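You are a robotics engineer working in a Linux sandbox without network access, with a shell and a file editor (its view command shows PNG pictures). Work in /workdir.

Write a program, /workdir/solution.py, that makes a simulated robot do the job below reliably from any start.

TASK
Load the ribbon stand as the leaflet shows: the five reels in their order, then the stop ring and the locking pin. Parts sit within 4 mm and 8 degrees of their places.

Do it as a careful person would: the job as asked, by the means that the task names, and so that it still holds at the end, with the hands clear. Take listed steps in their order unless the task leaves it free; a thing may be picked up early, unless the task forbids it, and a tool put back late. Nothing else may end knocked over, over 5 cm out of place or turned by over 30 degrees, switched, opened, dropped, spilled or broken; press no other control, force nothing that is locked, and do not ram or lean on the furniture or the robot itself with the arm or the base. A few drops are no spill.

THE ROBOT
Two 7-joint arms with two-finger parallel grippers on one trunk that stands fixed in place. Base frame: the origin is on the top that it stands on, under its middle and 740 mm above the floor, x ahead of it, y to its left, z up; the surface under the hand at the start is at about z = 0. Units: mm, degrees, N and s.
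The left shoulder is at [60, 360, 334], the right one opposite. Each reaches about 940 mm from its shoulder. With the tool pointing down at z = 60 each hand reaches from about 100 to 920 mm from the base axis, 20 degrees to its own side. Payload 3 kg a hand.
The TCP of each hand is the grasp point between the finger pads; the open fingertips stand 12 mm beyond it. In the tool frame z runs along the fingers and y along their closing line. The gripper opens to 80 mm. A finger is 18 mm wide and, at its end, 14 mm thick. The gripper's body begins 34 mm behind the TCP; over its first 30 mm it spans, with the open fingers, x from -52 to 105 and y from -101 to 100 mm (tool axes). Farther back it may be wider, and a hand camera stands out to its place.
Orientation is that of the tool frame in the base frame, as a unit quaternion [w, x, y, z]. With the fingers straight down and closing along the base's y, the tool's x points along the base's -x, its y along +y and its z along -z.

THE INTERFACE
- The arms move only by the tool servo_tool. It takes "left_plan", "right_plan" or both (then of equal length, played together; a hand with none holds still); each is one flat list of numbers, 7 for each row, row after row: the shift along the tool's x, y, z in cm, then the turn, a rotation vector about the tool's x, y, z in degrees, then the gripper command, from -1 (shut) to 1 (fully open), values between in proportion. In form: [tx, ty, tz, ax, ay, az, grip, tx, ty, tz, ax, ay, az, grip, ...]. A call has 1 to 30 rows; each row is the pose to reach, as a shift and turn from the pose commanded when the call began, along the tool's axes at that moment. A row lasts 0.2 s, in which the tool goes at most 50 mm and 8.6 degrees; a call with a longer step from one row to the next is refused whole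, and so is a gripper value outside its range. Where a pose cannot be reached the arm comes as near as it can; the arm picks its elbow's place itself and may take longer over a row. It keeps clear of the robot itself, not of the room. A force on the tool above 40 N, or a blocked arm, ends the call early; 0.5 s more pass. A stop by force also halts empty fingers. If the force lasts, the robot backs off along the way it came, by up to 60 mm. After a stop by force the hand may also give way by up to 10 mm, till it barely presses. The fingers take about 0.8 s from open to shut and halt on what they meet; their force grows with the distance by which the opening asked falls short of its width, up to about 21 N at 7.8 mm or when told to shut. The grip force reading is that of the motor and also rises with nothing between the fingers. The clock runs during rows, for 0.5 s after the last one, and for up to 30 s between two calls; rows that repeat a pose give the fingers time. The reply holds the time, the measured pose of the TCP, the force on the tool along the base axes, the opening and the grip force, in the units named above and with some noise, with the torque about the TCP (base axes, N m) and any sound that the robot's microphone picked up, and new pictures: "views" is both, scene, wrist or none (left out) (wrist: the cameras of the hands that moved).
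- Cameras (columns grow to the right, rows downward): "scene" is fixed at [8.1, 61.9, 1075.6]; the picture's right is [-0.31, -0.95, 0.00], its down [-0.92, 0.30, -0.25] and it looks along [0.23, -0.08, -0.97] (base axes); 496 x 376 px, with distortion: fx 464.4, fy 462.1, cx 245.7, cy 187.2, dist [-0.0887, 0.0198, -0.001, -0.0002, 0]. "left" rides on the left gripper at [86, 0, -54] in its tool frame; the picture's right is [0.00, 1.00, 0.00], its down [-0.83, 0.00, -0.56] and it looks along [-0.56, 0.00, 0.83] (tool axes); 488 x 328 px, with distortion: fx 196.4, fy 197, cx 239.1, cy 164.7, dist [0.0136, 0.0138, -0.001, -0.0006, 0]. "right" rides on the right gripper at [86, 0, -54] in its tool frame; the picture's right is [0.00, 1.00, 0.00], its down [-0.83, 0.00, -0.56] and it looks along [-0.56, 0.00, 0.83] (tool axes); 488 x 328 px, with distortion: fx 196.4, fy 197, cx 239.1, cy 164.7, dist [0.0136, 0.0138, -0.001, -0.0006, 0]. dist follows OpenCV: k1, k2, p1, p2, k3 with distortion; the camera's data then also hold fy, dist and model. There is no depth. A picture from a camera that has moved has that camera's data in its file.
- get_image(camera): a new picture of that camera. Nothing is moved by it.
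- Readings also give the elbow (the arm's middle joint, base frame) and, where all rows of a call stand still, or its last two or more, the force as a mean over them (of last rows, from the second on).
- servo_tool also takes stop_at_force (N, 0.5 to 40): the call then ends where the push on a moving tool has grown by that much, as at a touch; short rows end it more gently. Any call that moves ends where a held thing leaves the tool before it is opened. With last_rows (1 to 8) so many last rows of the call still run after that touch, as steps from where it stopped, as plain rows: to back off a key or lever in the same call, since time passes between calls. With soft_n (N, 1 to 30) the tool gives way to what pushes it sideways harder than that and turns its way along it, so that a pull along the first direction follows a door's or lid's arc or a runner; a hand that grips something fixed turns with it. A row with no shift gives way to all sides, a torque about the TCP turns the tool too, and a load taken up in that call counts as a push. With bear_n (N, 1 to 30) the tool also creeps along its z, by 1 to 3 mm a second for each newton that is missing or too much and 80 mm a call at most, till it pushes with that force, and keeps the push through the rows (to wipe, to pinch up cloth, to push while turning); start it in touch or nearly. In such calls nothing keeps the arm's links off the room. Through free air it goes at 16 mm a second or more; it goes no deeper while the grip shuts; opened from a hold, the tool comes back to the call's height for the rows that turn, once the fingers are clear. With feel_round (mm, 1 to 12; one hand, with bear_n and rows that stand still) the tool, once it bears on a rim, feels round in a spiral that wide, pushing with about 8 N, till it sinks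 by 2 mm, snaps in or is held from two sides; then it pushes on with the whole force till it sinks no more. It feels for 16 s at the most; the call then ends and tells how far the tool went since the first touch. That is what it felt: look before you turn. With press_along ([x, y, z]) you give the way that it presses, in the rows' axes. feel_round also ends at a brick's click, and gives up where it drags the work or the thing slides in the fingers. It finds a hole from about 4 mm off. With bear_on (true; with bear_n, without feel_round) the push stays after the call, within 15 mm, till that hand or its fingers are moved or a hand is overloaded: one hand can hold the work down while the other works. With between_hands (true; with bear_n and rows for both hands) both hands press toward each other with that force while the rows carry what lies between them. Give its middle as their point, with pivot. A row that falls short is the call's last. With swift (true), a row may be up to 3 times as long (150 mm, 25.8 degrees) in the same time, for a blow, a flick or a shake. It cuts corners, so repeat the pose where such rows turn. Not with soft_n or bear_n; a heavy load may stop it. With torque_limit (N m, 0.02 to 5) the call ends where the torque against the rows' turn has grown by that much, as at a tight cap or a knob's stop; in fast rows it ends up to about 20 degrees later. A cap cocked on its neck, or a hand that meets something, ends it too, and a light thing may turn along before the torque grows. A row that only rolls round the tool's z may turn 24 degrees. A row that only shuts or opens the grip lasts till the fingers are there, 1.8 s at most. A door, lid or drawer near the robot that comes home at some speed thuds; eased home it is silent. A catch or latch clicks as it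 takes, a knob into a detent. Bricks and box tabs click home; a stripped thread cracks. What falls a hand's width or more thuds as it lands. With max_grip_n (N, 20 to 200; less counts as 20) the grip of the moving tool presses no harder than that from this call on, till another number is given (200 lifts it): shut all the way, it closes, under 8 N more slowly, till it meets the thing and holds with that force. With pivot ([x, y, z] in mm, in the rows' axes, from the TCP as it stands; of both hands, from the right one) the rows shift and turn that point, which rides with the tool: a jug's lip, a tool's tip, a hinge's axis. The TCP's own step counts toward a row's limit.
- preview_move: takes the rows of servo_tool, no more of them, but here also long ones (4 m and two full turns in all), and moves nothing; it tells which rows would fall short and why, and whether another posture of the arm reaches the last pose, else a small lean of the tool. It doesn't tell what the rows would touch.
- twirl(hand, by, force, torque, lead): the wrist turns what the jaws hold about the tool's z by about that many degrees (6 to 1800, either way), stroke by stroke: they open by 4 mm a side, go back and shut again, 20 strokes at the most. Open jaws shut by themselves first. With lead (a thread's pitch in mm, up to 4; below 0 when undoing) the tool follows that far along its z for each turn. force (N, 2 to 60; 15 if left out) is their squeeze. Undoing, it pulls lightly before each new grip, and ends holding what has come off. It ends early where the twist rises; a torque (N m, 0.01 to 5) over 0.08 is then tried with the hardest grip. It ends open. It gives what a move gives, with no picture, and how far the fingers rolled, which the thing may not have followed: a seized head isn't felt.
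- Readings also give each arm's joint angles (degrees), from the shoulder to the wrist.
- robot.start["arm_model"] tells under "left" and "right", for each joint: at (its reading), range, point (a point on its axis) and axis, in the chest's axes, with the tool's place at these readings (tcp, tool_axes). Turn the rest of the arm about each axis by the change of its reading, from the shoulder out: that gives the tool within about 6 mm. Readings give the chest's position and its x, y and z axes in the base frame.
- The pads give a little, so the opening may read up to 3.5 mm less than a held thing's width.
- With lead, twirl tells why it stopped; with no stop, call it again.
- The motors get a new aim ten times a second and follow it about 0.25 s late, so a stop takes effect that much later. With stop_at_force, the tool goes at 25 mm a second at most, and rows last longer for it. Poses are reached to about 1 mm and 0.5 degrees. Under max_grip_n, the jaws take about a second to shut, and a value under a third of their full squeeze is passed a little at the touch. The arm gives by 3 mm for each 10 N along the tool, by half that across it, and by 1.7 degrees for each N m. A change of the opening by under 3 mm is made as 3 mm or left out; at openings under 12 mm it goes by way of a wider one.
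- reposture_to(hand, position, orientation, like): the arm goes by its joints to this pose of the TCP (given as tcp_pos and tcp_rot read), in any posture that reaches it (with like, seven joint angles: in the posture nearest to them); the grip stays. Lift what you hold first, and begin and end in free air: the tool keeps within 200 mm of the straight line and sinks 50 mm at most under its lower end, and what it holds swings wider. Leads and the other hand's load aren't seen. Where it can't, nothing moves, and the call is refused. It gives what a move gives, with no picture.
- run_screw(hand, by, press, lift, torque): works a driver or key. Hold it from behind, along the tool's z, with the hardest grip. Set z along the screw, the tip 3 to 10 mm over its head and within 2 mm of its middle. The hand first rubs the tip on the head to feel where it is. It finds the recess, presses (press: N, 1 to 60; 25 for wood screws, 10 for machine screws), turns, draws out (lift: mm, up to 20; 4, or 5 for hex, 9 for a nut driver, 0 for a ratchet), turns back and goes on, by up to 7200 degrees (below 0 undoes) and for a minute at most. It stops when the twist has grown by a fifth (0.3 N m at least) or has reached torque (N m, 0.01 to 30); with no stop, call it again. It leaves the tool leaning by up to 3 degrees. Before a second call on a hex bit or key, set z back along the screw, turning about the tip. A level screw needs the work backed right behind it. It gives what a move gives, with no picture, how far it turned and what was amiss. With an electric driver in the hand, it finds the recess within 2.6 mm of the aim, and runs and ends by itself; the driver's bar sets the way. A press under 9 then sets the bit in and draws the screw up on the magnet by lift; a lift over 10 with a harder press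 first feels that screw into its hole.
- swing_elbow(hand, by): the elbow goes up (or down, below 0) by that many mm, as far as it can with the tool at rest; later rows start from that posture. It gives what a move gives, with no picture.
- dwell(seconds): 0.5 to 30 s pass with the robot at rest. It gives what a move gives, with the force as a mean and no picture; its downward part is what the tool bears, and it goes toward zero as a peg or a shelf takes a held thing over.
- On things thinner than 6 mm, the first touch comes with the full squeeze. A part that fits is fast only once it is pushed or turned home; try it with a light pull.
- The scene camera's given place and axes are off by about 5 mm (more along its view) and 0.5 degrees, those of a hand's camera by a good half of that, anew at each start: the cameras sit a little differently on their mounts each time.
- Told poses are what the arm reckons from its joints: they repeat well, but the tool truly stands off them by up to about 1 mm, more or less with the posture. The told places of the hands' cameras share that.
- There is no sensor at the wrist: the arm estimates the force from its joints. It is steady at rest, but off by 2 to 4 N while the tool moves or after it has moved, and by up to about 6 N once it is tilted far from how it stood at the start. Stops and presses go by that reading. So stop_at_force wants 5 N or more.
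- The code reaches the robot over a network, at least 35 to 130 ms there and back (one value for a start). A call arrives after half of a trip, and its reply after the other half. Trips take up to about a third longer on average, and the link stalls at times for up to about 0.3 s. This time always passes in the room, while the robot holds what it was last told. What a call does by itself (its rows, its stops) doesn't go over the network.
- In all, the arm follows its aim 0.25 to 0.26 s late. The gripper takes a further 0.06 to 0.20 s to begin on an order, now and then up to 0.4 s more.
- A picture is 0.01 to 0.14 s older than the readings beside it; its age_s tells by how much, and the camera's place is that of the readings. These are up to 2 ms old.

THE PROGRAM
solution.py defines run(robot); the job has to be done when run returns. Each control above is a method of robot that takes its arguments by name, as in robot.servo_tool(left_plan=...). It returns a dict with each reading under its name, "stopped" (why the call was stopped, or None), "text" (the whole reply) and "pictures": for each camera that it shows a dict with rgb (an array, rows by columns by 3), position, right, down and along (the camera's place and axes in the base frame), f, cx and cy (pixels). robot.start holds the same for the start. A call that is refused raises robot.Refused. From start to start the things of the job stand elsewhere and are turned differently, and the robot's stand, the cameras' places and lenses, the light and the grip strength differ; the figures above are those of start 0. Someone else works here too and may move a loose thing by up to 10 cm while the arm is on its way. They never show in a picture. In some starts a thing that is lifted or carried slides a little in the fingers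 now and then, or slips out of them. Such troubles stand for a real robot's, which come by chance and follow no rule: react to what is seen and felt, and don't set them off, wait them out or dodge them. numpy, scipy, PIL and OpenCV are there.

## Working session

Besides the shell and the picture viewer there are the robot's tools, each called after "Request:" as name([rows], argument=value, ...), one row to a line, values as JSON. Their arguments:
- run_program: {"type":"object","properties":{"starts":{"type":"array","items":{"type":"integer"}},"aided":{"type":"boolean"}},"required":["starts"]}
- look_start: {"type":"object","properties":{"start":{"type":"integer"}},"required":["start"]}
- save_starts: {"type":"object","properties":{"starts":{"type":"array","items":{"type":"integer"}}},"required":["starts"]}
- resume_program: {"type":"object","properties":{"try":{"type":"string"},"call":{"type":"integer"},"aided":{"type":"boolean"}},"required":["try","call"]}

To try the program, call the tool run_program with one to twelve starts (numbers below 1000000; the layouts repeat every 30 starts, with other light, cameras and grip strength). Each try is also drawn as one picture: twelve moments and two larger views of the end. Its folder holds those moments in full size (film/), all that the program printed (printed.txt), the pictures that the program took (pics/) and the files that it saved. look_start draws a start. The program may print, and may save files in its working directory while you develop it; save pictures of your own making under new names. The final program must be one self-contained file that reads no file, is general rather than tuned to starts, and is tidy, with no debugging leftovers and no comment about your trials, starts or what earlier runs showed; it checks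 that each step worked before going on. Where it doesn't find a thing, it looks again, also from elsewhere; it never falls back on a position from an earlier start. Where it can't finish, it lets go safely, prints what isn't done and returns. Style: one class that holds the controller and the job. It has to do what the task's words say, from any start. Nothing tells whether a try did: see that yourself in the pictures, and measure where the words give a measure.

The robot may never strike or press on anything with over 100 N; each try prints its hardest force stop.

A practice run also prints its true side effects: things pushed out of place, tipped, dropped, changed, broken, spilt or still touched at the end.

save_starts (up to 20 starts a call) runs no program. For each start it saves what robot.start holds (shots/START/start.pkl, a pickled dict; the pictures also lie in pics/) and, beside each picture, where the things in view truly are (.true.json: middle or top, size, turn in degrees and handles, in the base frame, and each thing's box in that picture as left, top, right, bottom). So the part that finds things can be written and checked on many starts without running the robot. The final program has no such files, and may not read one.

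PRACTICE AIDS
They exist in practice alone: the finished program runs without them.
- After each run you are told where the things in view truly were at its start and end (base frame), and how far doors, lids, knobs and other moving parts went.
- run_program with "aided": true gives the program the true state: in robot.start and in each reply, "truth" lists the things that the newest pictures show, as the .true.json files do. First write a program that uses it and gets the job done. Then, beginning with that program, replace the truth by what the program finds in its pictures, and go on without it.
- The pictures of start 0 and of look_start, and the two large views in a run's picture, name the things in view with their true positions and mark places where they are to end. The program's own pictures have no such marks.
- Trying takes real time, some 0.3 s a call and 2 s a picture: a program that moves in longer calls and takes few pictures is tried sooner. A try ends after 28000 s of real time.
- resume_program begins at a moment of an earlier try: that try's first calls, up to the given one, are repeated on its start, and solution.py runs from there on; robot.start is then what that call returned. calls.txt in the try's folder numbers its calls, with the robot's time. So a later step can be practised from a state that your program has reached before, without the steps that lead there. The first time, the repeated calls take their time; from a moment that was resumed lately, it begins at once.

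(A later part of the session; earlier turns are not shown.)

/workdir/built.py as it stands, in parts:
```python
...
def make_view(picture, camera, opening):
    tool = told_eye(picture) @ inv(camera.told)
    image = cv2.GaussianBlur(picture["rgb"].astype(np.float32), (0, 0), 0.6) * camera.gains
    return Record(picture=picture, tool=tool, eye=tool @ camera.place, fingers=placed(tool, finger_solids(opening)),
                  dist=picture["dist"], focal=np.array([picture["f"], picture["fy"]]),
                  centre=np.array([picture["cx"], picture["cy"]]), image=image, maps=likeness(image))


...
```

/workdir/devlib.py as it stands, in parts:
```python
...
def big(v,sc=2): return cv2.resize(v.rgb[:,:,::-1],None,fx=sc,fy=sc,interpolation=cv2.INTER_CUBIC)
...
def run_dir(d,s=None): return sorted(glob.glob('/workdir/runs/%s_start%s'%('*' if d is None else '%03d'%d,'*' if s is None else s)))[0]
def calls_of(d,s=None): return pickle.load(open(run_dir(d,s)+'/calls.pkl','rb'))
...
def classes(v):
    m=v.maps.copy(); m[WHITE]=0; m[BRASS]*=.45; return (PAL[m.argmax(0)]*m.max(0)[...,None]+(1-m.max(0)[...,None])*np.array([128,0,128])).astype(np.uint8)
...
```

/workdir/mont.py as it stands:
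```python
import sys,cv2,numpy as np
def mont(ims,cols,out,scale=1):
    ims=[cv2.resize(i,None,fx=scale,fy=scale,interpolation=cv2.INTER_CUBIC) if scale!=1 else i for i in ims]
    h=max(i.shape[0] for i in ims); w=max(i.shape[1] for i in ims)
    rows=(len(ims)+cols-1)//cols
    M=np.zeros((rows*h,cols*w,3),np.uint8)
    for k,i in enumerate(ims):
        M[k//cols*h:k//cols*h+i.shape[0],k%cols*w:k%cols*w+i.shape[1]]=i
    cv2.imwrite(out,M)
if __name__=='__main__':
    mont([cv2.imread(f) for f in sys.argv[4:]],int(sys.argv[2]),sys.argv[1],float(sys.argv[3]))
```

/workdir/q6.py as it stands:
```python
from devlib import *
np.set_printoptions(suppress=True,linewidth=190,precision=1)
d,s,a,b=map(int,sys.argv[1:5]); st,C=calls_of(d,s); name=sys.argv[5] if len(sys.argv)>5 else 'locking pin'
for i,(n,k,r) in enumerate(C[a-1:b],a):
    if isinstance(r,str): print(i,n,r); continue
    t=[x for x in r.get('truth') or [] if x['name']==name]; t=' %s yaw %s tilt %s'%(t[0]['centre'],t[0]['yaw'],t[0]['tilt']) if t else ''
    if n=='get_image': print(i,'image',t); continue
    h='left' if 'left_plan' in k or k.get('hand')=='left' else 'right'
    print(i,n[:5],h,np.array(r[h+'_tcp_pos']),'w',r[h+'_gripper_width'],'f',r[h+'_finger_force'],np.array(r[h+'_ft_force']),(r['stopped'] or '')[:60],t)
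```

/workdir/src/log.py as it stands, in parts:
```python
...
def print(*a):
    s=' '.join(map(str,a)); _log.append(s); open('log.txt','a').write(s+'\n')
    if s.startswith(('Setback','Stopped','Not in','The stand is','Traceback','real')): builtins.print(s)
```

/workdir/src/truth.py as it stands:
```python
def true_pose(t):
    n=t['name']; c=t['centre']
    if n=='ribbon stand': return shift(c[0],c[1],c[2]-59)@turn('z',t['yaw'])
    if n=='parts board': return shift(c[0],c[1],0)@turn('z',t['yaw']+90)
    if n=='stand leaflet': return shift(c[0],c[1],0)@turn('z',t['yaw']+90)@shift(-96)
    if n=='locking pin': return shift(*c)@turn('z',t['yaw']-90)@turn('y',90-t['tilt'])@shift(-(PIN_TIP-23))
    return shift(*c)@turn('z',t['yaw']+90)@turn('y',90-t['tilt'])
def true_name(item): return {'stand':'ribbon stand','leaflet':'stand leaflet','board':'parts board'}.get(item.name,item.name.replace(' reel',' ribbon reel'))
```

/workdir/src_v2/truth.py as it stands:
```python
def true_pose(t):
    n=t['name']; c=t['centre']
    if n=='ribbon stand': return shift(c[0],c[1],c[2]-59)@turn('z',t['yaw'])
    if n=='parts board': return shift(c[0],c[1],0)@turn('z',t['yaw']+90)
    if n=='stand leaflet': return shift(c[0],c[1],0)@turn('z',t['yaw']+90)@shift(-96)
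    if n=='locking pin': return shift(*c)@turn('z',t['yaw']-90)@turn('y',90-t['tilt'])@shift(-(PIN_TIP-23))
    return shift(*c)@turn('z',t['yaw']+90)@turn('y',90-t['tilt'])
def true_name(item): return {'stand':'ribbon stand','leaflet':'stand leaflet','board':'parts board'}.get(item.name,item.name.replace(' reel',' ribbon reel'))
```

```bash
cd /workdir && export OMP_NUM_THREADS=1 && echo == 82; grep "pink\|^\[.*survey" runs/026_start82/log.txt | cut -c1-180 | head -16;  grep "pink" runs/026_start82/log.txt | cut -c1-180 | tail -14 | head -9; echo == 62;  grep "gold\|stop ring\|^\[" runs/026_start62/log.txt | cut -c1-190 | sed -n '/pick gold/,/push_home gold/p'; grep -B3 "ring has moved" runs/026_start62/log.txt | cut -c1-200; echo == 85;  grep "gold" runs/026_start85/log.txt | cut -c1-190 | sed -n '/slipped/,/hang gold/p'
```

```text
== 82
[5] t9 survey
   [14] loose* pink reel n4 share 0.74 ratio 0.36 area 1447 [0.74, 0.74, 0.75, 0.76, 527.0, 527.0, 530.0, 525.0] ERR[-1.5 -1.8  0.2] tilt 89.9/90
[124] t204 pick pink reel right cost 1.4 key [0 0] open 72 tool z [  0.  -0. -10.]
   [130] loose pink reel n1 share 0.96 ratio 0.47 area 1965 [0.96, 0.97, 0.96, 0.96, 930.0, 929.0, 944.0, 931.0] d[ 0.4 -1.8  1.5 -0.  -0.1  0.1] ERR[ 0.3 -1.2  1.7] tilt 90.0/90
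   [132] loose pink reel n2 share 0.93 ratio 0.36 area 6854 [0.93, 0.94, 0.94, 0.94, 2455.0, 2455.0, 2472.0, 2463.0] d[ 0.6 -0.1 -1.6  0.   0.3 -0. ] ERR[ 0.3 -0.6  0.2] tilt 89.7/
   [134] loose pink reel n3 share 0.94 ratio 0.17 area 21210 [0.94, 0.93, 0.93, 0.94, 3550.0, 3554.0, 3550.0, 3531.0] d[-0.  -0.1  0.2 -0.  -0.2  0. ] ERR[ 0.4 -0.6  0.4] tilt 89.8
   [134] loose pink reel n1 share 0.97 ratio 0.07 area 14266 [0.97, 0.97, 0.96, 0.96, 1050.0, 1051.0, 1098.0, 1084.0] REJECTED
   [134] loose* pink reel n1 share 0.18 ratio 0.13 area 7669 [0.15, 0.13, 0.18, 0.16, 242.0, -2339.0, 1024.0, 64.0] REJECTED
Setback: the pink reel is not seen where it was.
[136] t226 survey
   [148] loose* pink reel n4 share 0.72 ratio 0.34 area 1599 [0.72, 0.71, 0.7, 0.7, 536.0, 538.0, 563.0, 551.0] ERR[-1.8 -0.8  0.2] tilt 89.9/90
[148] t245 pick pink reel right cost 2.0 key [0 0] open 72 tool z [  0.  -0. -10.]
   [153] loose pink reel n1 share 0.95 ratio 0.49 area 1960 [0.95, 0.95, 0.93, 0.93, 951.0, 952.0, 987.0, 979.0] d[-0.5 -2.   1.   0.   0.  -0.1] ERR[ 0.2 -1.2  1.2] tilt 89.9/90
   [155] loose pink reel n2 share 0.94 ratio 0.36 area 6927 [0.94, 0.93, 0.94, 0.94, 2491.0, 2493.0, 2471.0, 2469.0] d[ 0.4 -0.2 -0.7  0.   0.1 -0. ] ERR[ 0.4 -0.8  0.5] tilt 89.7/
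   [157] loose pink reel n3 share 0.94 ratio 0.17 area 20866 [0.94, 0.94, 0.94, 0.94, 3547.0, 3547.0, 3553.0, 3554.0] d[ 0.2 -0.  -0.4  0.   0.1 -0. ] ERR[ 0.4 -0.5  0.1] tilt 89.6
   [157] loose pink reel n1 share 0.95 ratio 0.08 area 13952 [0.95, 0.95, 0.95, 0.95, 1067.0, 1043.0, 1059.0, 1064.0] REJECTED
   [328] loose* pink reel n1 share 0.21 ratio 0.18 area 7862 [0.09, 0.27, 0.2, 0.21, -471.0, 6.0, 353.0, 1419.0] REJECTED
Setback: the pink reel is not seen where it was.
   [342] loose* pink reel n4 share 0.74 ratio 0.34 area 1572 [0.74, 0.75, 0.74, 0.75, 540.0, 560.0, 564.0, 554.0] ERR[-1.9 -0.9 -0.2] tilt 90.0/90
[342] t617 pick pink reel right cost 5.1 key [12  0] open 72 tool z [ 1.8  2.3 -9.6]
   [347] loose pink reel n1 share 0.96 ratio 0.49 area 1584 [0.96, 0.96, 0.94, 0.96, 781.0, 784.0, 773.0, 784.0] d[ 1.9 -1.2  1.5  0.  -0.1 -0.5] ERR[-1.   1.1  1.3] tilt 90.1/90
   [349] loose pink reel n2 share 0.93 ratio 0.51 area 5994 [0.93, 0.93, 0.94, 0.94, 3079.0, 3069.0, 3078.0, 3078.0] d[-0.3 -0.1 -0.3 -0.   0.1 -0.1] ERR[-0.9  0.8  1. ] tilt 90.0/
   [351] loose pink reel n3 share 0.95 ratio 0.35 area 19470 [0.95, 0.95, 0.96, 0.96, 6846.0, 6846.0, 6839.0, 6854.0] d[-0.2 -0.3 -0.6 -0.  -0.3  0.1] ERR[-0.5  0.6  0.4] tilt 90.2
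[356] t650 hang pink reel right cost 5.7
   [359] held pink reel n1 share 0.95 ratio 0.35 area 13766 [0.95, 0.95, 4880.0, 4882.0] d[-0.5 -0.  -0.3 -0.  -0.4 -0.1] ERR[-0.3 -0.2  0.4] tilt 90.5/90
== 62
[49] t84 pick gold reel right cost 1.2 key [0 0] open 72 tool z [  0.   0. -10.]
   [55] loose gold reel n1 share 0.92 ratio 0.54 area 1854 [0.92, 0.92, 0.91, 0.92, 1001.0, 1004.0, 999.0, 1002.0] d[ 0.2 -2.3  1.1 -0.   0.1 -0. ] ERR[ 1.7 -1.2  1.3] tilt 89.9/90
   [57] loose gold reel n2 share 0.87 ratio 0.53 area 6313 [0.87, 0.86, 0.88, 0.87, 3341.0, 3345.0, 3354.0, 3353.0] d[ 0.6  0.6 -1.4  0.   0.1 -0. ] ERR[ 1.2 -0.5 -0.1] tilt 89.8/90
   [59] loose gold reel n3 share 0.81 ratio 0.43 area 19228 [0.81, 0.81, 0.81, 0.81, 8249.0, 8244.0, 8238.0, 8246.0] d[-0.2  0.2  0.7  0.  -0.2 -0.1] ERR[ 0.9 -0.6  0.6] tilt 90.1/90
[64] t109 hang gold reel right cost 0.2
   [66] held gold reel n1 share 0.25 ratio -0.22 area 12870 [0.25, 0.23, -2811.0, -1672.0] REJECTED
Setback: the gold reel is not seen well in the fingers.
[66] t111 hang gold reel right cost 0.7
   [67] held gold reel n1 share 0.30 ratio -0.34 area 12898 [0.3, 0.3, -4427.0, -3240.0] REJECTED
Setback: the gold reel is not seen well in the fingers.
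[67] t111 hang gold reel right cost 1.2
   [68] held gold reel n1 share 0.24 ratio -0.35 area 12698 [0.24, 0.23, -4426.0, -3431.0] REJECTED
Setback: the gold reel is not seen well in the fingers.
[68] t111 hang gold reel right cost 1.6
   [69] held gold reel n1 share 0.20 ratio -0.35 area 12893 [0.2, 0.2, -4554.0, -3139.0] REJECTED
Setback: the gold reel is not seen well in the fingers.
[69] t111 set_down
Setback: the gold reel slipped out of the fingers.
[70] t142 survey
   [82] loose* gold reel n4 share 0.53 ratio 0.10 area 987 [0.45, 0.51, 0.53, 0.52, 27.0, 10.0, 95.0, 124.0] REJECTED
   [82] rod gold reel n4 share 0.41 ratio -0.44 area 1956 [0.41, 0.13, -861.0, -328.0] REJECTED
   [82] loose* stop ring n4 share 0.78 ratio 0.68 area 489 [0.75, 0.78, 0.76, 0.78, 323.0, 333.0, 325.0, 321.0] ERR[-2.3 -0.6 -3. ] tilt 90.0/90
Setback: the gold reel was not found.
[82] t159 survey
   [92] loose* gold reel n4 share 0.68 ratio 0.20 area 1638 [0.68, 0.69, 0.7, 0.7, 323.0, 341.0, 344.0, 334.0] ERR[-0.3 -1.5  0.1] tilt 0.1/0
   [92] loose* stop ring n4 share 0.61 ratio 0.58 area 340 [0.54, 0.55, 0.61, 0.64, 172.0, 173.0, 198.0, 201.0] ERR[-1.9 -3.8 -4.1] tilt 135.4/90
[92] t180 pick gold reel left cost 9.5 key [90  0] open 71 tool z [  0.   0. -10.]
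   [97] loose gold reel n1 share 0.97 ratio 0.43 area 2107 [0.97, 0.97, 0.97, 0.97, 899.0, 893.0, 895.0, 898.0] d[-0.5  0.8  1.1  0.   0.1  0.1] ERR[-1.  -0.4  0.6] tilt 0.1/0
   [99] loose gold reel n2 share 0.94 ratio 0.43 area 7430 [0.94, 0.94, 0.94, 0.94, 3164.0, 3213.0, 3158.0, 3161.0] d[ 0.1 -0.1 -0.3 -0.  -0.  -0.2] ERR[-0.8 -0.2  0.5] tilt 0.2/0
   [101] loose gold reel n3 share 0.95 ratio 0.47 area 18154 [0.95, 0.95, 0.95, 0.95, 8489.0, 8171.0, 8484.0, 8484.0] d[-0.1  0.1  0.   0.   0.   0.1] ERR[-0.9 -0.3  0.6] tilt 0.2/0
[106] t233 set_down
[109] t246 release
[113] t250 pick gold reel right cost 9.8 key [180 -50] open 71 tool z [-3.8  6.6 -6.4]
   [119] loose gold reel n1 share 1.00 ratio 0.52 area 1495 [1.0, 1.0, 1.0, 1.0, 778.0, 778.0, 777.0, 786.0] d[-1.5  0.6 -2.3  0.   0.2  0. ] ERR[-0.9  0.2  2.3] tilt 0.0/0
   [121] loose gold reel n2 share 0.99 ratio 0.52 area 6621 [0.99, 0.99, 0.99, 0.99, 3416.0, 3405.0, 3420.0, 3423.0] d[ 0.8 -0.3 -0.1  0.  -0.1  0. ] ERR[-0.5  0.1  1.5] tilt 0.1/0
   [123] loose gold reel n3 share 0.99 ratio 0.52 area 19120 [0.99, 0.99, 0.99, 0.99, 9862.0, 9891.0, 9869.0, 9878.0] d[ 0.  -0.1  0.1  0.   0.   0. ] ERR[-0.5  0.2  1.5] tilt 0.1/0
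[128] t306 set_down
[133] t320 release
[137] t326 pick gold reel left cost 2.6 key [12  0] open 72 tool z [-2.1 -0.  -9.8]
   [144] loose gold reel n1 share 0.90 ratio 0.54 area 1370 [0.9, 0.9, 0.88, 0.91, 746.0, 736.0, 736.0, 727.0] d[ 0.2 -1.9  1.3  0.   0.2 -0.1] ERR[-0.6 -1.   1.1] tilt 89.8/90
   [146] loose gold reel n2 share 0.90 ratio 0.56 area 5644 [0.9, 0.91, 0.91, 0.9, 3172.0, 3172.0, 3173.0, 3173.0] d[ 0.1 -0.  -0.4  0.   0.  -0.3] ERR[-0.5 -1.   0.6] tilt 89.7/90
   [148] loose gold reel n3 share 0.92 ratio 0.45 area 18782 [0.92, 0.92, 0.92, 0.92, 8402.0, 8403.0, 8415.0, 8415.0] d[ 0.2  0.  -0.5  0.   0.1 -0. ] ERR[-0.4 -0.9  0.1] tilt 89.6/90
[153] t354 hang gold reel left cost 3.4
   [155] held gold reel n1 share 0.94 ratio 0.41 area 13554 [0.94, 0.94, 5510.0, 5511.0] d[-0.   0.1  0.5 -0.   0.   0.2] ERR[-0.3 -0.3 -0.2] tilt 89.9/90
   [157] held gold reel n1 share 0.94 ratio 0.41 area 13425 [0.94, 0.94, 5493.0, 5493.0] d[ 0.   0.   0.1 -0.   0.1 -0. ] ERR[ 0.  -0.2  0.8] tilt 89.9/90
[160] t367 release
[164] t372 push_home gold reel
   [289] rod blue reel n1 share 0.97 ratio 0.79 area 2630 [0.97, 0.97, 2066.0, 2067.0] seat[ 0.  -0.  -0.  -0.  -0.   0.1] ERR[ 0.3 -0.6  1.5] tilt 90.4/90
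[289] t578 pick stop ring right cost 4.5 key [35  0] open 52 tool z [ 0.  -1.8 -9.8]
   [295] loose stop ring n1 share 0.62 ratio 0.92 area 738 [0.43, 0.45, 0.62, 0.62, 535.0, 533.0, 679.0, 682.0] d[ -0.9   1.2   1.9   0.  -13.   -7.7] ERR[-0.7 -1.8 -3.5] tilt 147.6/90
Setback: the stop ring has moved.
[295] t591 pick stop ring right cost 6.2 key [ 35 180] open 52 tool z [-2.5 -3.2 -9.1]
   [298] loose stop ring n1 share 0.62 ratio 0.97 area 392 [0.32, 0.62, 0.45, 0.57, 187.0, 379.0, 173.0, 373.0] d[ 0.3  0.9  2.7  3.  57.5  5.5] ERR[ 0.7  0.  -1.8] tilt 90.0/90
Setback: the stop ring has moved.
== 85
Setback: the gold reel slipped out of the fingers.
   [73] loose* gold reel n4 share 0.47 ratio 0.13 area 1398 [0.4, 0.46, 0.47, 0.49, 62.0, 33.0, 183.0, 238.0] REJECTED
   [73] rod gold reel n4 share 0.43 ratio -0.41 area 1903 [0.43, 0.51, -773.0, -674.0] REJECTED
Setback: the gold reel was not found.
   [84] loose* gold reel n4 share 0.79 ratio 0.34 area 1109 [0.61, 0.42, 0.79, 0.43, 172.0, 10.0, 372.0, 26.0] ERR[ 1.9 -2.5 -0.9] tilt 19.3/21
[84] t143 pick gold reel right cost 9.6 key [350  20] open 73 tool z [-1.  -3.3 -9.4]
   [89] loose gold reel n1 share 0.81 ratio 0.52 area 2482 [0.38, 0.39, 0.81, 0.81, 416.0, 443.0, 1283.0, 1291.0] d[-0.8  1.8  3.  -0.  -1.8 -0.1] ERR[0.4 0.3 0.8] tilt 21.1/21
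   [91] loose gold reel n2 share 0.83 ratio 0.58 area 5741 [0.31, 0.31, 0.83, 0.83, 939.0, 988.0, 3324.0, 3323.0] d[ 0.1 -0.1 -0.1  0.   0.1 -0.2] ERR[0.5 0.2 0.7] tilt 21.0/21
   [93] loose gold reel n3 share 0.82 ratio 0.67 area 12480 [0.24, 0.24, 0.82, 0.81, 2343.0, 2445.0, 8338.0, 8330.0] d[ 0.  -0.1 -0.1  0.   0.   0.1] ERR[0.5 0.2 0.7] tilt 21.0/21
[106] t222 pick gold reel left cost 1.9 key [0 0] open 72 tool z [  0.  -0. -10.]
   [112] loose gold reel n1 share 0.86 ratio 0.57 area 1717 [0.86, 0.86, 0.84, 0.84, 977.0, 978.0, 947.0, 954.0] d[ 0.5  1.1  3.2 -0.  -0.5  0.7] ERR[0.2 0.8 1.9] tilt 90.4/90
   [114] loose gold reel n2 share 0.88 ratio 0.53 area 6203 [0.88, 0.88, 0.87, 0.88, 3265.0, 3264.0, 3272.0, 3267.0] d[-0.9 -0.2 -2.1 -0.  -0.1 -0.2] ERR[ 0.4 -0.1 -0.2] tilt 90.5/90
   [116] loose gold reel n3 share 0.89 ratio 0.42 area 18796 [0.89, 0.89, 0.89, 0.89, 7949.0, 7948.0, 7959.0, 7969.0] d[ 0.3  0.1  0.3 -0.   0.1 -0.1] ERR[0.3 0.1 0.1] tilt 90.4/90
[121] t246 hang gold reel left cost 1.3
```

```bash
cd /workdir && export OMP_NUM_THREADS=1 && cat > r8.py <<'E'
from devlib import *
def views(d,s,calls):
    path=run_dir(d,s); st,C=pickle.load(open(path+'/calls.pkl','rb')); S=pickle.load(open(path+'/states.pkl','rb')); cams=S[max(S)]['cameras']; out=[]
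    for c in calls:
        h=C[c-1][1]['camera']; v=make_view(C[c-1][2]['pictures'][h],cams[h],[r for _,_,r in C[:c-1] if not isinstance(r,str) and h+'_gripper_width' in r][-1][h+'_gripper_width']); v.rgb=v.picture['rgb']; v.gains=cams[h].gains; out.append(v)
    return out
if __name__=='__main__':
    V=views(26,82,[134])+views(26,62,[66]); print([v.gains for v in V])
    st,C=calls_of(26,85); cs=[i+1 for i,c in enumerate(C) if c[0]=='get_image' and 62<i<73]; print(cs)
    st,C=calls_of(26,62); cs2=[i+1 for i,c in enumerate(C) if c[0]=='get_image' and 70<i<82]; print(cs2)
    rows=[np.hstack([big(v,1),classes(v)]) for v in V]
    W=views(26,85,cs); X=views(26,62,cs2)
    cv2.imwrite('v/r8.png',np.vstack([np.hstack(rows),np.hstack([big(v,1) for v in W]),np.hstack([big(v,1) for v in X])]))
E
python3 r8.py; python3 q6.py 26 62 60 72 "gold ribbon reel"
```

```text
[array([1.0275991 , 0.99290085, 0.9806731 ], dtype=float32), array([1.0796144, 1.001343 , 0.9301595], dtype=float32)]
[66, 68, 71, 73]
[74, 76, 80, 82]
60 servo right [302.9 112.   39.4] w 72.1 f 0.1 [-0.7 -0.9  0.5]   [302.0, 112.0, 39.0] yaw 174.0 tilt 90
61 servo right [302.5 111.5  39.5] w 54.9 f 39.6 [-0.9 -1.1  0.8]   [302.0, 111.0, 39.0] yaw -90.0 tilt 90
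62 servo right [302.6 112.1  57.2] w 54.9 f 38.9 [-1.4 -2.6  1.1]   [303.0, 111.0, 57.0] yaw -92.0 tilt 90
63 servo right [303.3 110.8 112.9] w 54.9 f 38.7 [-0.7 -0.2  0.2]   [303.0, 110.0, 112.0] yaw -92.0 tilt 90
64 servo right [303.3 111.  175.2] w 54.9 f 39.5 [-1.4 -0.9  0.5]   [303.0, 110.0, 175.0] yaw -95.0 tilt 90
65 repos right [423.7 -17.5 174.7] w 55.8 f 0.4 [ 0.  -0.7  0.5]   [424.0, -17.0, 154.0] yaw -165.0 tilt 80
66 image  [425.0, -15.0, 42.0] yaw -163.0 tilt 51
67 image  [451.0, 2.0, 10.0] yaw -156.0 tilt 0
68 image  [451.0, 2.0, 10.0] yaw -156.0 tilt 0
69 image  [451.0, 2.0, 10.0] yaw -156.0 tilt 0
70 repos right [423.6 -17.4 174.6] w 0.0 f 24.1 [-0.5 -1.5  0.6] stopped (right hand): the held thing left the tool; the comm  [451.0, 2.0, 10.0] yaw -156.0 tilt 0
71 repos right [ 507.5 -257.   271.1] w 0.0 f 23.8 [-0.5 -0.7  0.8]   [451.0, 2.0, 10.0] yaw -156.0 tilt 0
72 repos right [ 429.6 -500.5  380. ] w 0.0 f 24.6 [-0.3  1.4 -0.1]   [451.0, 2.0, 10.0] yaw -156.0 tilt 0
```

View /workdir/v/r8.png

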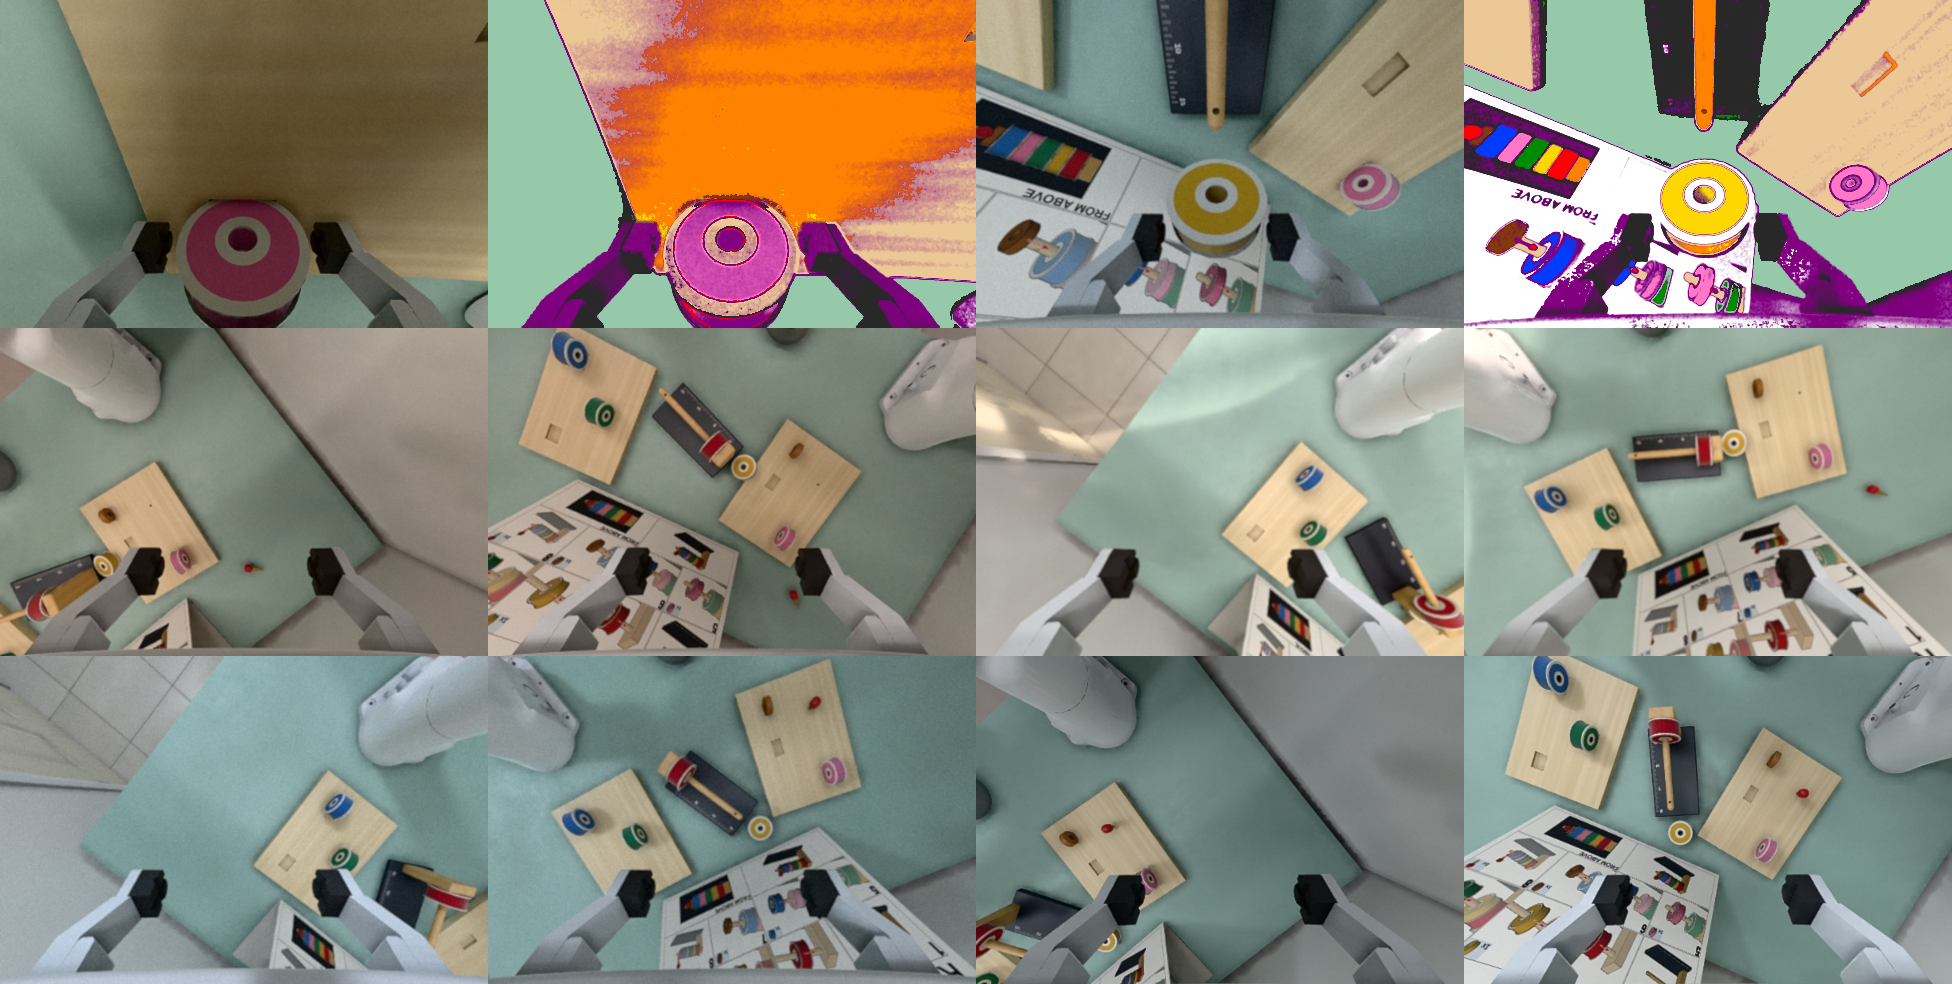

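```bash
cd /workdir; wc -l src/*; cat src/a_space.py src/b_shapes.py
```

```text
  129 src/a_space.py
  131 src/b_shapes.py
  249 src/c_vision.py
  138 src/d_arm.py
  391 src/e_job.py
  167 src/f_job.py
  226 src/g_job.py
   61 src/log.py
   13 src/resume.py
   30 src/spy.py
    9 src/truth.py
   12 src/x1.py
   32 src/x2.py
   20 src/x3.py
   23 src/x4.py
   31 src/x5.py
 1662 total
"""Load the ribbon stand: five reels in the leaflet's order, the stop ring, the locking pin.

The hand cameras find each thing by fitting a model of it to colours and edges. Grips and
arm postures are chosen against a model of the room. Units are mm, degrees and N.
"""
import itertools
from types import SimpleNamespace as Record

import cv2
import numpy as np
from scipy.spatial.transform import Rotation

inv = np.linalg.inv
norm = np.linalg.norm


# ---------------------------------------------------------------- frames and solids

def nudge(step):
    """The frame(s) for a shift and a rotation vector, six numbers each."""
    step = np.asarray(step, float)
    frame = np.zeros(step.shape[:-1] + (4, 4))
    spin = Rotation.from_rotvec(step[..., 3:].reshape(-1, 3), degrees=True)
    frame[..., :3, :3] = spin.as_matrix().reshape(step.shape[:-1] + (3, 3))
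    frame[..., :3, 3] = step[..., :3]
    frame[..., 3, 3] = 1
    return frame


def step_between(start, end):
    """The shift and rotation vector from start to end, in the axes of start."""
    frame = inv(start) @ end
    spin = Rotation.from_matrix(frame[..., :3, :3].reshape(-1, 3, 3)).as_rotvec(degrees=True)
    return np.concatenate([frame[..., :3, 3], spin.reshape(frame.shape[:-2] + (3,))], -1)


def shift(x=0.0, y=0.0, z=0.0):
    frame = np.eye(4)
    frame[:3, 3] = x, y, z
    return frame


def turn(axis, degrees):
    frame = np.eye(4)
    i, j = {"x": (1, 2), "y": (2, 0), "z": (0, 1)}[axis]
    c, s = np.cos(np.radians(degrees)), np.sin(np.radians(degrees))
    frame[i, i], frame[i, j], frame[j, i], frame[j, j] = c, -s, s, c
    return frame


def carry(frame, points):
    return points @ frame[..., :3, :3].swapaxes(-1, -2) + frame[..., None, :3, 3]


def heading(frame):
    return np.degrees(np.arctan2(frame[1, 0], frame[0, 0]))


def levelled(frame):
    """The frame rolled about its x until its y is level."""
    rise = np.degrees(np.arcsin(np.clip(frame[2, 0], -1, 1)))
    return shift(*frame[:3, 3]) @ turn("z", heading(frame)) @ turn("y", -rise)


def grounded(frame):
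    """The frame set flat on the table."""
    return shift(*frame[:2, 3]) @ turn("z", heading(frame))


def aimed(frame, axis):
    """The frame turned the shortest way until its x lies along the axis."""
    old, new = frame[:3, 0], np.divide(axis, norm(axis))
    normal = np.cross(old, new)
    angle = np.degrees(np.arctan2(norm(normal), old @ new))
    return frame @ nudge(np.r_[0, 0, 0, normal @ frame[:3, :3] * angle / max(norm(normal), 1e-9)])


def raised(frame, height):
    return shift(z=max(0.0, height - frame[2, 3])) @ frame


def box(low, high):
    low, high = np.array(low, float), np.array(high, float)
    return Record(frame=shift(*(low + high) / 2), half=(high - low) / 2, round=False)


def drum(start, end, radius):
    """A cylinder along x."""
    return Record(frame=shift((start + end) / 2), half=np.array([(end - start) / 2, radius, radius]), round=True)


def placed(frame, solids):
    return [Record(frame=frame @ s.frame, half=s.half, round=s.round) for s in solids]


def distance(solids, points):
    """Signed distance of each point from the nearest solid."""
    nearest = np.full(points.shape[:-1], np.inf)
    for solid in solids:
        x, y, z = np.moveaxis(np.abs((points - solid.frame[:3, 3]) @ solid.frame[:3, :3]), -1, 0)
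        if solid.round:
            over = np.stack([x - solid.half[0], np.hypot(y, z) - solid.half[1]])
        else:
            over = np.stack([x - solid.half[0], y - solid.half[1], z - solid.half[2]])
        outside = np.sqrt((np.maximum(over, 0) ** 2).sum(0))
        nearest = np.minimum(nearest, outside + np.minimum(over.max(0), 0))
    return nearest


def first_hit(solids, eye, rays, shrink=0.0):
    """How many ray lengths from the eye each ray meets a solid."""
    nearest = np.full(rays.shape[:-1], np.inf)
    for solid in solids:
        half = solid.half - shrink
        origin = (eye - solid.frame[:3, 3]) @ solid.frame[:3, :3]
        way = np.moveaxis(rays @ solid.frame[:3, :3], -1, 0) + 1e-9
        middle = [-o / w for o, w in zip(origin, way)]
        span = [h / np.abs(w) for h, w in zip(half, way)]
        if solid.round:
            square = way[1] ** 2 + way[2] ** 2
            mid = -(origin[1] * way[1] + origin[2] * way[2]) / square
            chord = mid ** 2 - (origin[1] ** 2 + origin[2] ** 2 - half[1] ** 2) / square
            middle[1:], span[1:] = [mid], [np.sign(chord) * np.sqrt(np.abs(chord))]
        enter = np.max(np.subtract(middle, span), 0)
        leave = np.min(np.add(middle, span), 0)
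        nearest = np.minimum(nearest, np.where((enter < leave) & (enter > 0), enter, np.inf))
    return nearest


# ---------------------------------------------------------------- the things

RED, GOLD, GREEN, PINK, BLUE, BROWN, BRASS, WOOD, PLY, BLACK, PAPER, WHITE, TABLE, UNSEEN = range(14)
SHADES = {      # hue and its play; least and greatest saturation; least and greatest brightness
    RED: (2, 12, 0.36, 2, 35, 300), GOLD: (44, 7, 0.45, 2, 60, 300), GREEN: (125, 45, 0.22, 2, 25, 300),
    PINK: (344, 14, 0.17, 0.62, 60, 300), BLUE: (212, 18, 0.18, 2, 40, 300), BROWN: (31.5, 6.5, 0.55, 2, 30, 300),
    BRASS: (55, 18, 0.36, 2, 30, 300), WOOD: (35, 6, 0.38, 0.68, 60, 300), PLY: (36, 10, 0.19, 0.4, 70, 300),
    BLACK: (0, 999, -1, 0.33, -50, 95), PAPER: (25, 45, -1, 0.16, 130, 300), WHITE: (0, 999, -1, 0.45, 45, 300),
    TABLE: (138, 32, 0.06, 0.24, 45, 300)}
REELS = {"red": (RED, 26), "gold": (GOLD, 20), "green": (GREEN, 26), "pink": (PINK, 20), "blue": (BLUE, 26)}
POST_FACE, ROD_TIP, CROSS_HOLE = -75.0, 79.2, 64.2      # along the stand, from its middle
ROD_HEIGHT, ROD_RADIUS, BORE = 95.15, 6.15, 6.33
PIN_SHOULDER, PIN_TIP = 25.1, 36.5                      # along the pin, from the middle of its head


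def circle(count=48):
    angles = np.arange(count) * 2 * np.pi / count
    return np.c_[np.cos(angles), np.sin(angles)]


def oblong(width, height, across, upward):
    corners = np.array([[1, -1], [1, 1], [-1, 1], [-1, -1], [1, -1]]) * [width / 2, height / 2]
    counts = (upward, across, upward, across)
    return np.concatenate([np.linspace(a, b, n, endpoint=False) for a, b, n in zip(corners, corners[1:], counts)])


def loft(section, profile, frame=np.eye(4)):
    """Sweep a section along x. A profile row is: x, scale, colour of the next band, its divisions."""
    bands = list(zip(profile, profile[1:]))
    rows = np.vstack([np.linspace(a[:2], b[:2], a[3], endpoint=False) for a, b in bands] + [profile[-1][:2]])
    along = np.broadcast_to(rows[:, None, :1], (len(rows), len(section), 1))
    here = carry(frame, np.concatenate([along, rows[:, None, 1:] * section], -1))
    there = np.roll(here, -1, 1)
    index = np.arange((len(rows) - 1) * len(section)).reshape(-1, len(section))
    return dict(
        centres=((here[:-1] + here[1:] + there[:-1] + there[1:]) / 4).reshape(-1, 3),
        areas=(np.cross(there[:-1] - here[1:], there[1:] - here[:-1]) / 2).reshape(-1, 3),
        colours=np.repeat([a[2] for a, _ in bands for _ in range(a[3])], len(section)),
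        edges=np.vstack([np.stack([here[1:-1], there[1:-1]], 2), np.stack([there[:-1], there[1:]], 2)]).reshape(-1, 2, 3),
        sides=np.vstack([np.stack([index[:-1], index[1:]], 2), np.stack([index, np.roll(index, -1, 1)], 2)]).reshape(-1, 2))


def thing(name, colour, meshes, solids, **facts):
    """A model: faces with outward area vectors, the edges between them, and evenly spread spots."""
    mesh = {key: np.concatenate([m[key] for m in meshes]) for key in meshes[0]}
    firsts = np.cumsum([0] + [len(m["centres"]) for m in meshes])
    mesh["sides"] = np.concatenate([m["sides"] + first for m, first in zip(meshes, firsts)])
    total = np.cumsum(norm(mesh["areas"], axis=1) * (mesh["colours"] != UNSEEN))
    spots = np.searchsorted(total, (np.arange(1, 301) * 0.618034) % 1 * total[-1])
    return Record(name=name, colour=colour, solids=solids, spots=spots, surface=total[-1],
                  pose=None, is_part="width" in facts, on_rod=False, home=False, **mesh, **facts)


def uncovered(item, frame, solids):
    """A model's mesh at this frame, without what the solids cover."""
    centres, areas = carry(frame, item.centres), item.areas @ frame[:3, :3].T
    bare = distance(solids, centres + 2 * areas / (norm(areas, axis=1, keepdims=True) + 1e-9)) > 0
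    kept = bare[item.sides].all(1)
    return dict(centres=centres, areas=areas, colours=np.where(bare, item.colours, UNSEEN),
                edges=carry(frame, item.edges[kept]), sides=item.sides[kept])


def joined(base, part, frame):
    """One model of a thing and a part that sits on it at this frame."""
    added = placed(frame, part.solids)
    whole = thing(base.name, base.colour, [uncovered(base, np.eye(4), added), uncovered(part, frame, base.solids)],
                  base.solids + added)
    whole.pose = base.pose
    return whole


def reel(name):
    colour, width = REELS[name]
    a, b, rim, label = width / 2 + 0.1, width / 2 - 1.55, 27.85, 23.8
    profile = [(a, BORE, UNSEEN, 1), (-a, BORE, WHITE, 2), (-a, 11.95, colour, 3), (-a, label, WHITE, 1), (-a, rim, WHITE, 1),
               (-b, rim, WHITE, 1), (-b, 26.3, colour, 6), (b, 26.3, WHITE, 1), (b, rim, WHITE, 1), (a, rim, WHITE, 1),
               (a, label, colour, 3), (a, 11.95, WHITE, 2), (a, BORE, UNSEEN, 1), (a - 0.01, BORE)]
    solids = [drum(-a, a, 26.4), drum(-a, -b, 28), drum(b, a, 28)]
    return thing(name + " reel", colour, [loft(circle(), profile)], solids, width=width, radius=28.0)


def stop_ring():
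    profile = [(6, BORE, UNSEEN, 1), (-6, BORE, BROWN, 4), (-6, 17, BROWN, 1), (-5, 17.9, BROWN, 4),
               (5, 17.9, BROWN, 1), (6, 17, BROWN, 4), (6, BORE, UNSEEN, 1), (5.99, BORE)]
    return thing("stop ring", BROWN, [loft(circle(), profile)], [drum(-6, 6, 18)], width=12, radius=18.0)


def locking_pin():
    profile = [(-9.5, 0, RED, 2), (-9.5, 5, RED, 3), (-5.5, 9.65, RED, 5), (5.5, 9.65, RED, 3), (9.6, 5.3, RED, 1),
               (9.6, 3.75, BRASS, 12), (PIN_SHOULDER, 3.75, BRASS, 1), (PIN_SHOULDER, 2, BRASS, 6),
               (PIN_TIP - 2, 2, BRASS, 2), (PIN_TIP, 0.9, BRASS, 1), (PIN_TIP, 0)]
    solids = [drum(-9.5, 9.6, 5.5), drum(-5.5, 5.5, 9.8), drum(5, PIN_SHOULDER, 3.75), drum(PIN_SHOULDER, PIN_TIP - 1, 2)]
    return thing("locking pin", RED, [loft(circle(32), profile)], solids, width=19, radius=10.0)


def ribbon_stand():
    base = loft(oblong(102.8, 12, 14, 1), [(-97.7, 0, BLACK, 3), (-97.7, 1, BLACK, 24), (97.7, 1, BLACK, 3), (97.7, 0)], shift(z=6))
    post = loft(oblong(42, 104, 8, 16), [(-94.4, 0, WOOD, 4), (-94.4, 1, WOOD, 4), (-76.2, 1, WOOD, 4), (-76.2, 0)], shift(z=64))
    rod = loft(circle(), [(POST_FACE + 3, ROD_RADIUS, WOOD, 50), (ROD_TIP - 4.3, ROD_RADIUS, WOOD, 3),
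                          (ROD_TIP, 3.6, WOOD, 1), (ROD_TIP, 0)], shift(z=ROD_HEIGHT))
    hole = loft(circle(24), [(0, 2.6, WOOD, 1), (0, 2.25, UNSEEN, 1), (0, 0)],
                shift(CROSS_HOLE, 0, ROD_HEIGHT + ROD_RADIUS - 0.2) @ turn("y", -90))
    solids = [box((-97.7, -51.5, 0), (97.7, 51.5, 12)), box((-94.4, -21, 0), (-76.2, 21, 116))]
    solids += placed(shift(z=ROD_HEIGHT), [drum(POST_FACE, ROD_TIP - 3, ROD_RADIUS)])
    return thing("stand", BLACK, [base, post, rod, hole], solids)


def parts_board():
    slab = loft(oblong(210, 280, 20, 26), [(0, 0, UNSEEN, 1), (0, 1, PLY, 1), (16, 1, PLY, 12), (16, 0)],
                turn("z", 90) @ turn("y", -90) @ turn("x", 90))
    return thing("board", PLY, [slab], [box((-140, -105, 0), (140, 105, 16))])


SHEET = turn("y", -55)      # in the leaflet's frame: x up the sheet from its lower edge, z out of it


def leaflet():
    sheet = loft(oblong(420, 322, 30, 24), [(-2, 1, UNSEEN, 1), (0, 1, PAPER, 12), (0, 0)], SHEET @ shift(161) @ turn("y", -90))
    solids = placed(SHEET, [box((0, -210, -30), (322, 210, 0))]) + [box((100, -210, 0), (190, 210, 135))]
    return thing("leaflet", PAPER, [sheet], solids)


def finger_pads(opening):
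    """The clear edges of the two black pads in the tool's frame, as a model whose every edge is a contour."""
    lines = [((8.83, 1.5, 9.5), (8.83, 8.3, 9.5), 4), ((8.83, 9.3, 8.2), (8.83, 9.41, -4.6), 8),
             ((6.9, 7.62, -6.21), (-5.5, 7.58, -6.21), 6), ((-7.11, 1.5, -6.21), (-7.11, 6.6, -6.21), 4)]
    chains = [np.linspace(start, end, count + 1) + [0, opening / 2, 0] for start, end, count in lines]
    edges = np.concatenate([np.stack([chain[:-1], chain[1:]], 1) * [1, side, 1] for chain in chains for side in (1, -1)])
    return Record(edges=edges, sides=np.tile([0, 1], (len(edges), 1)), centres=np.zeros((2, 3)),
                  areas=np.array([[1, 0, 0], [-1, 0, 0]]), colours=np.array([BLACK, BLACK]), solids=[])
```

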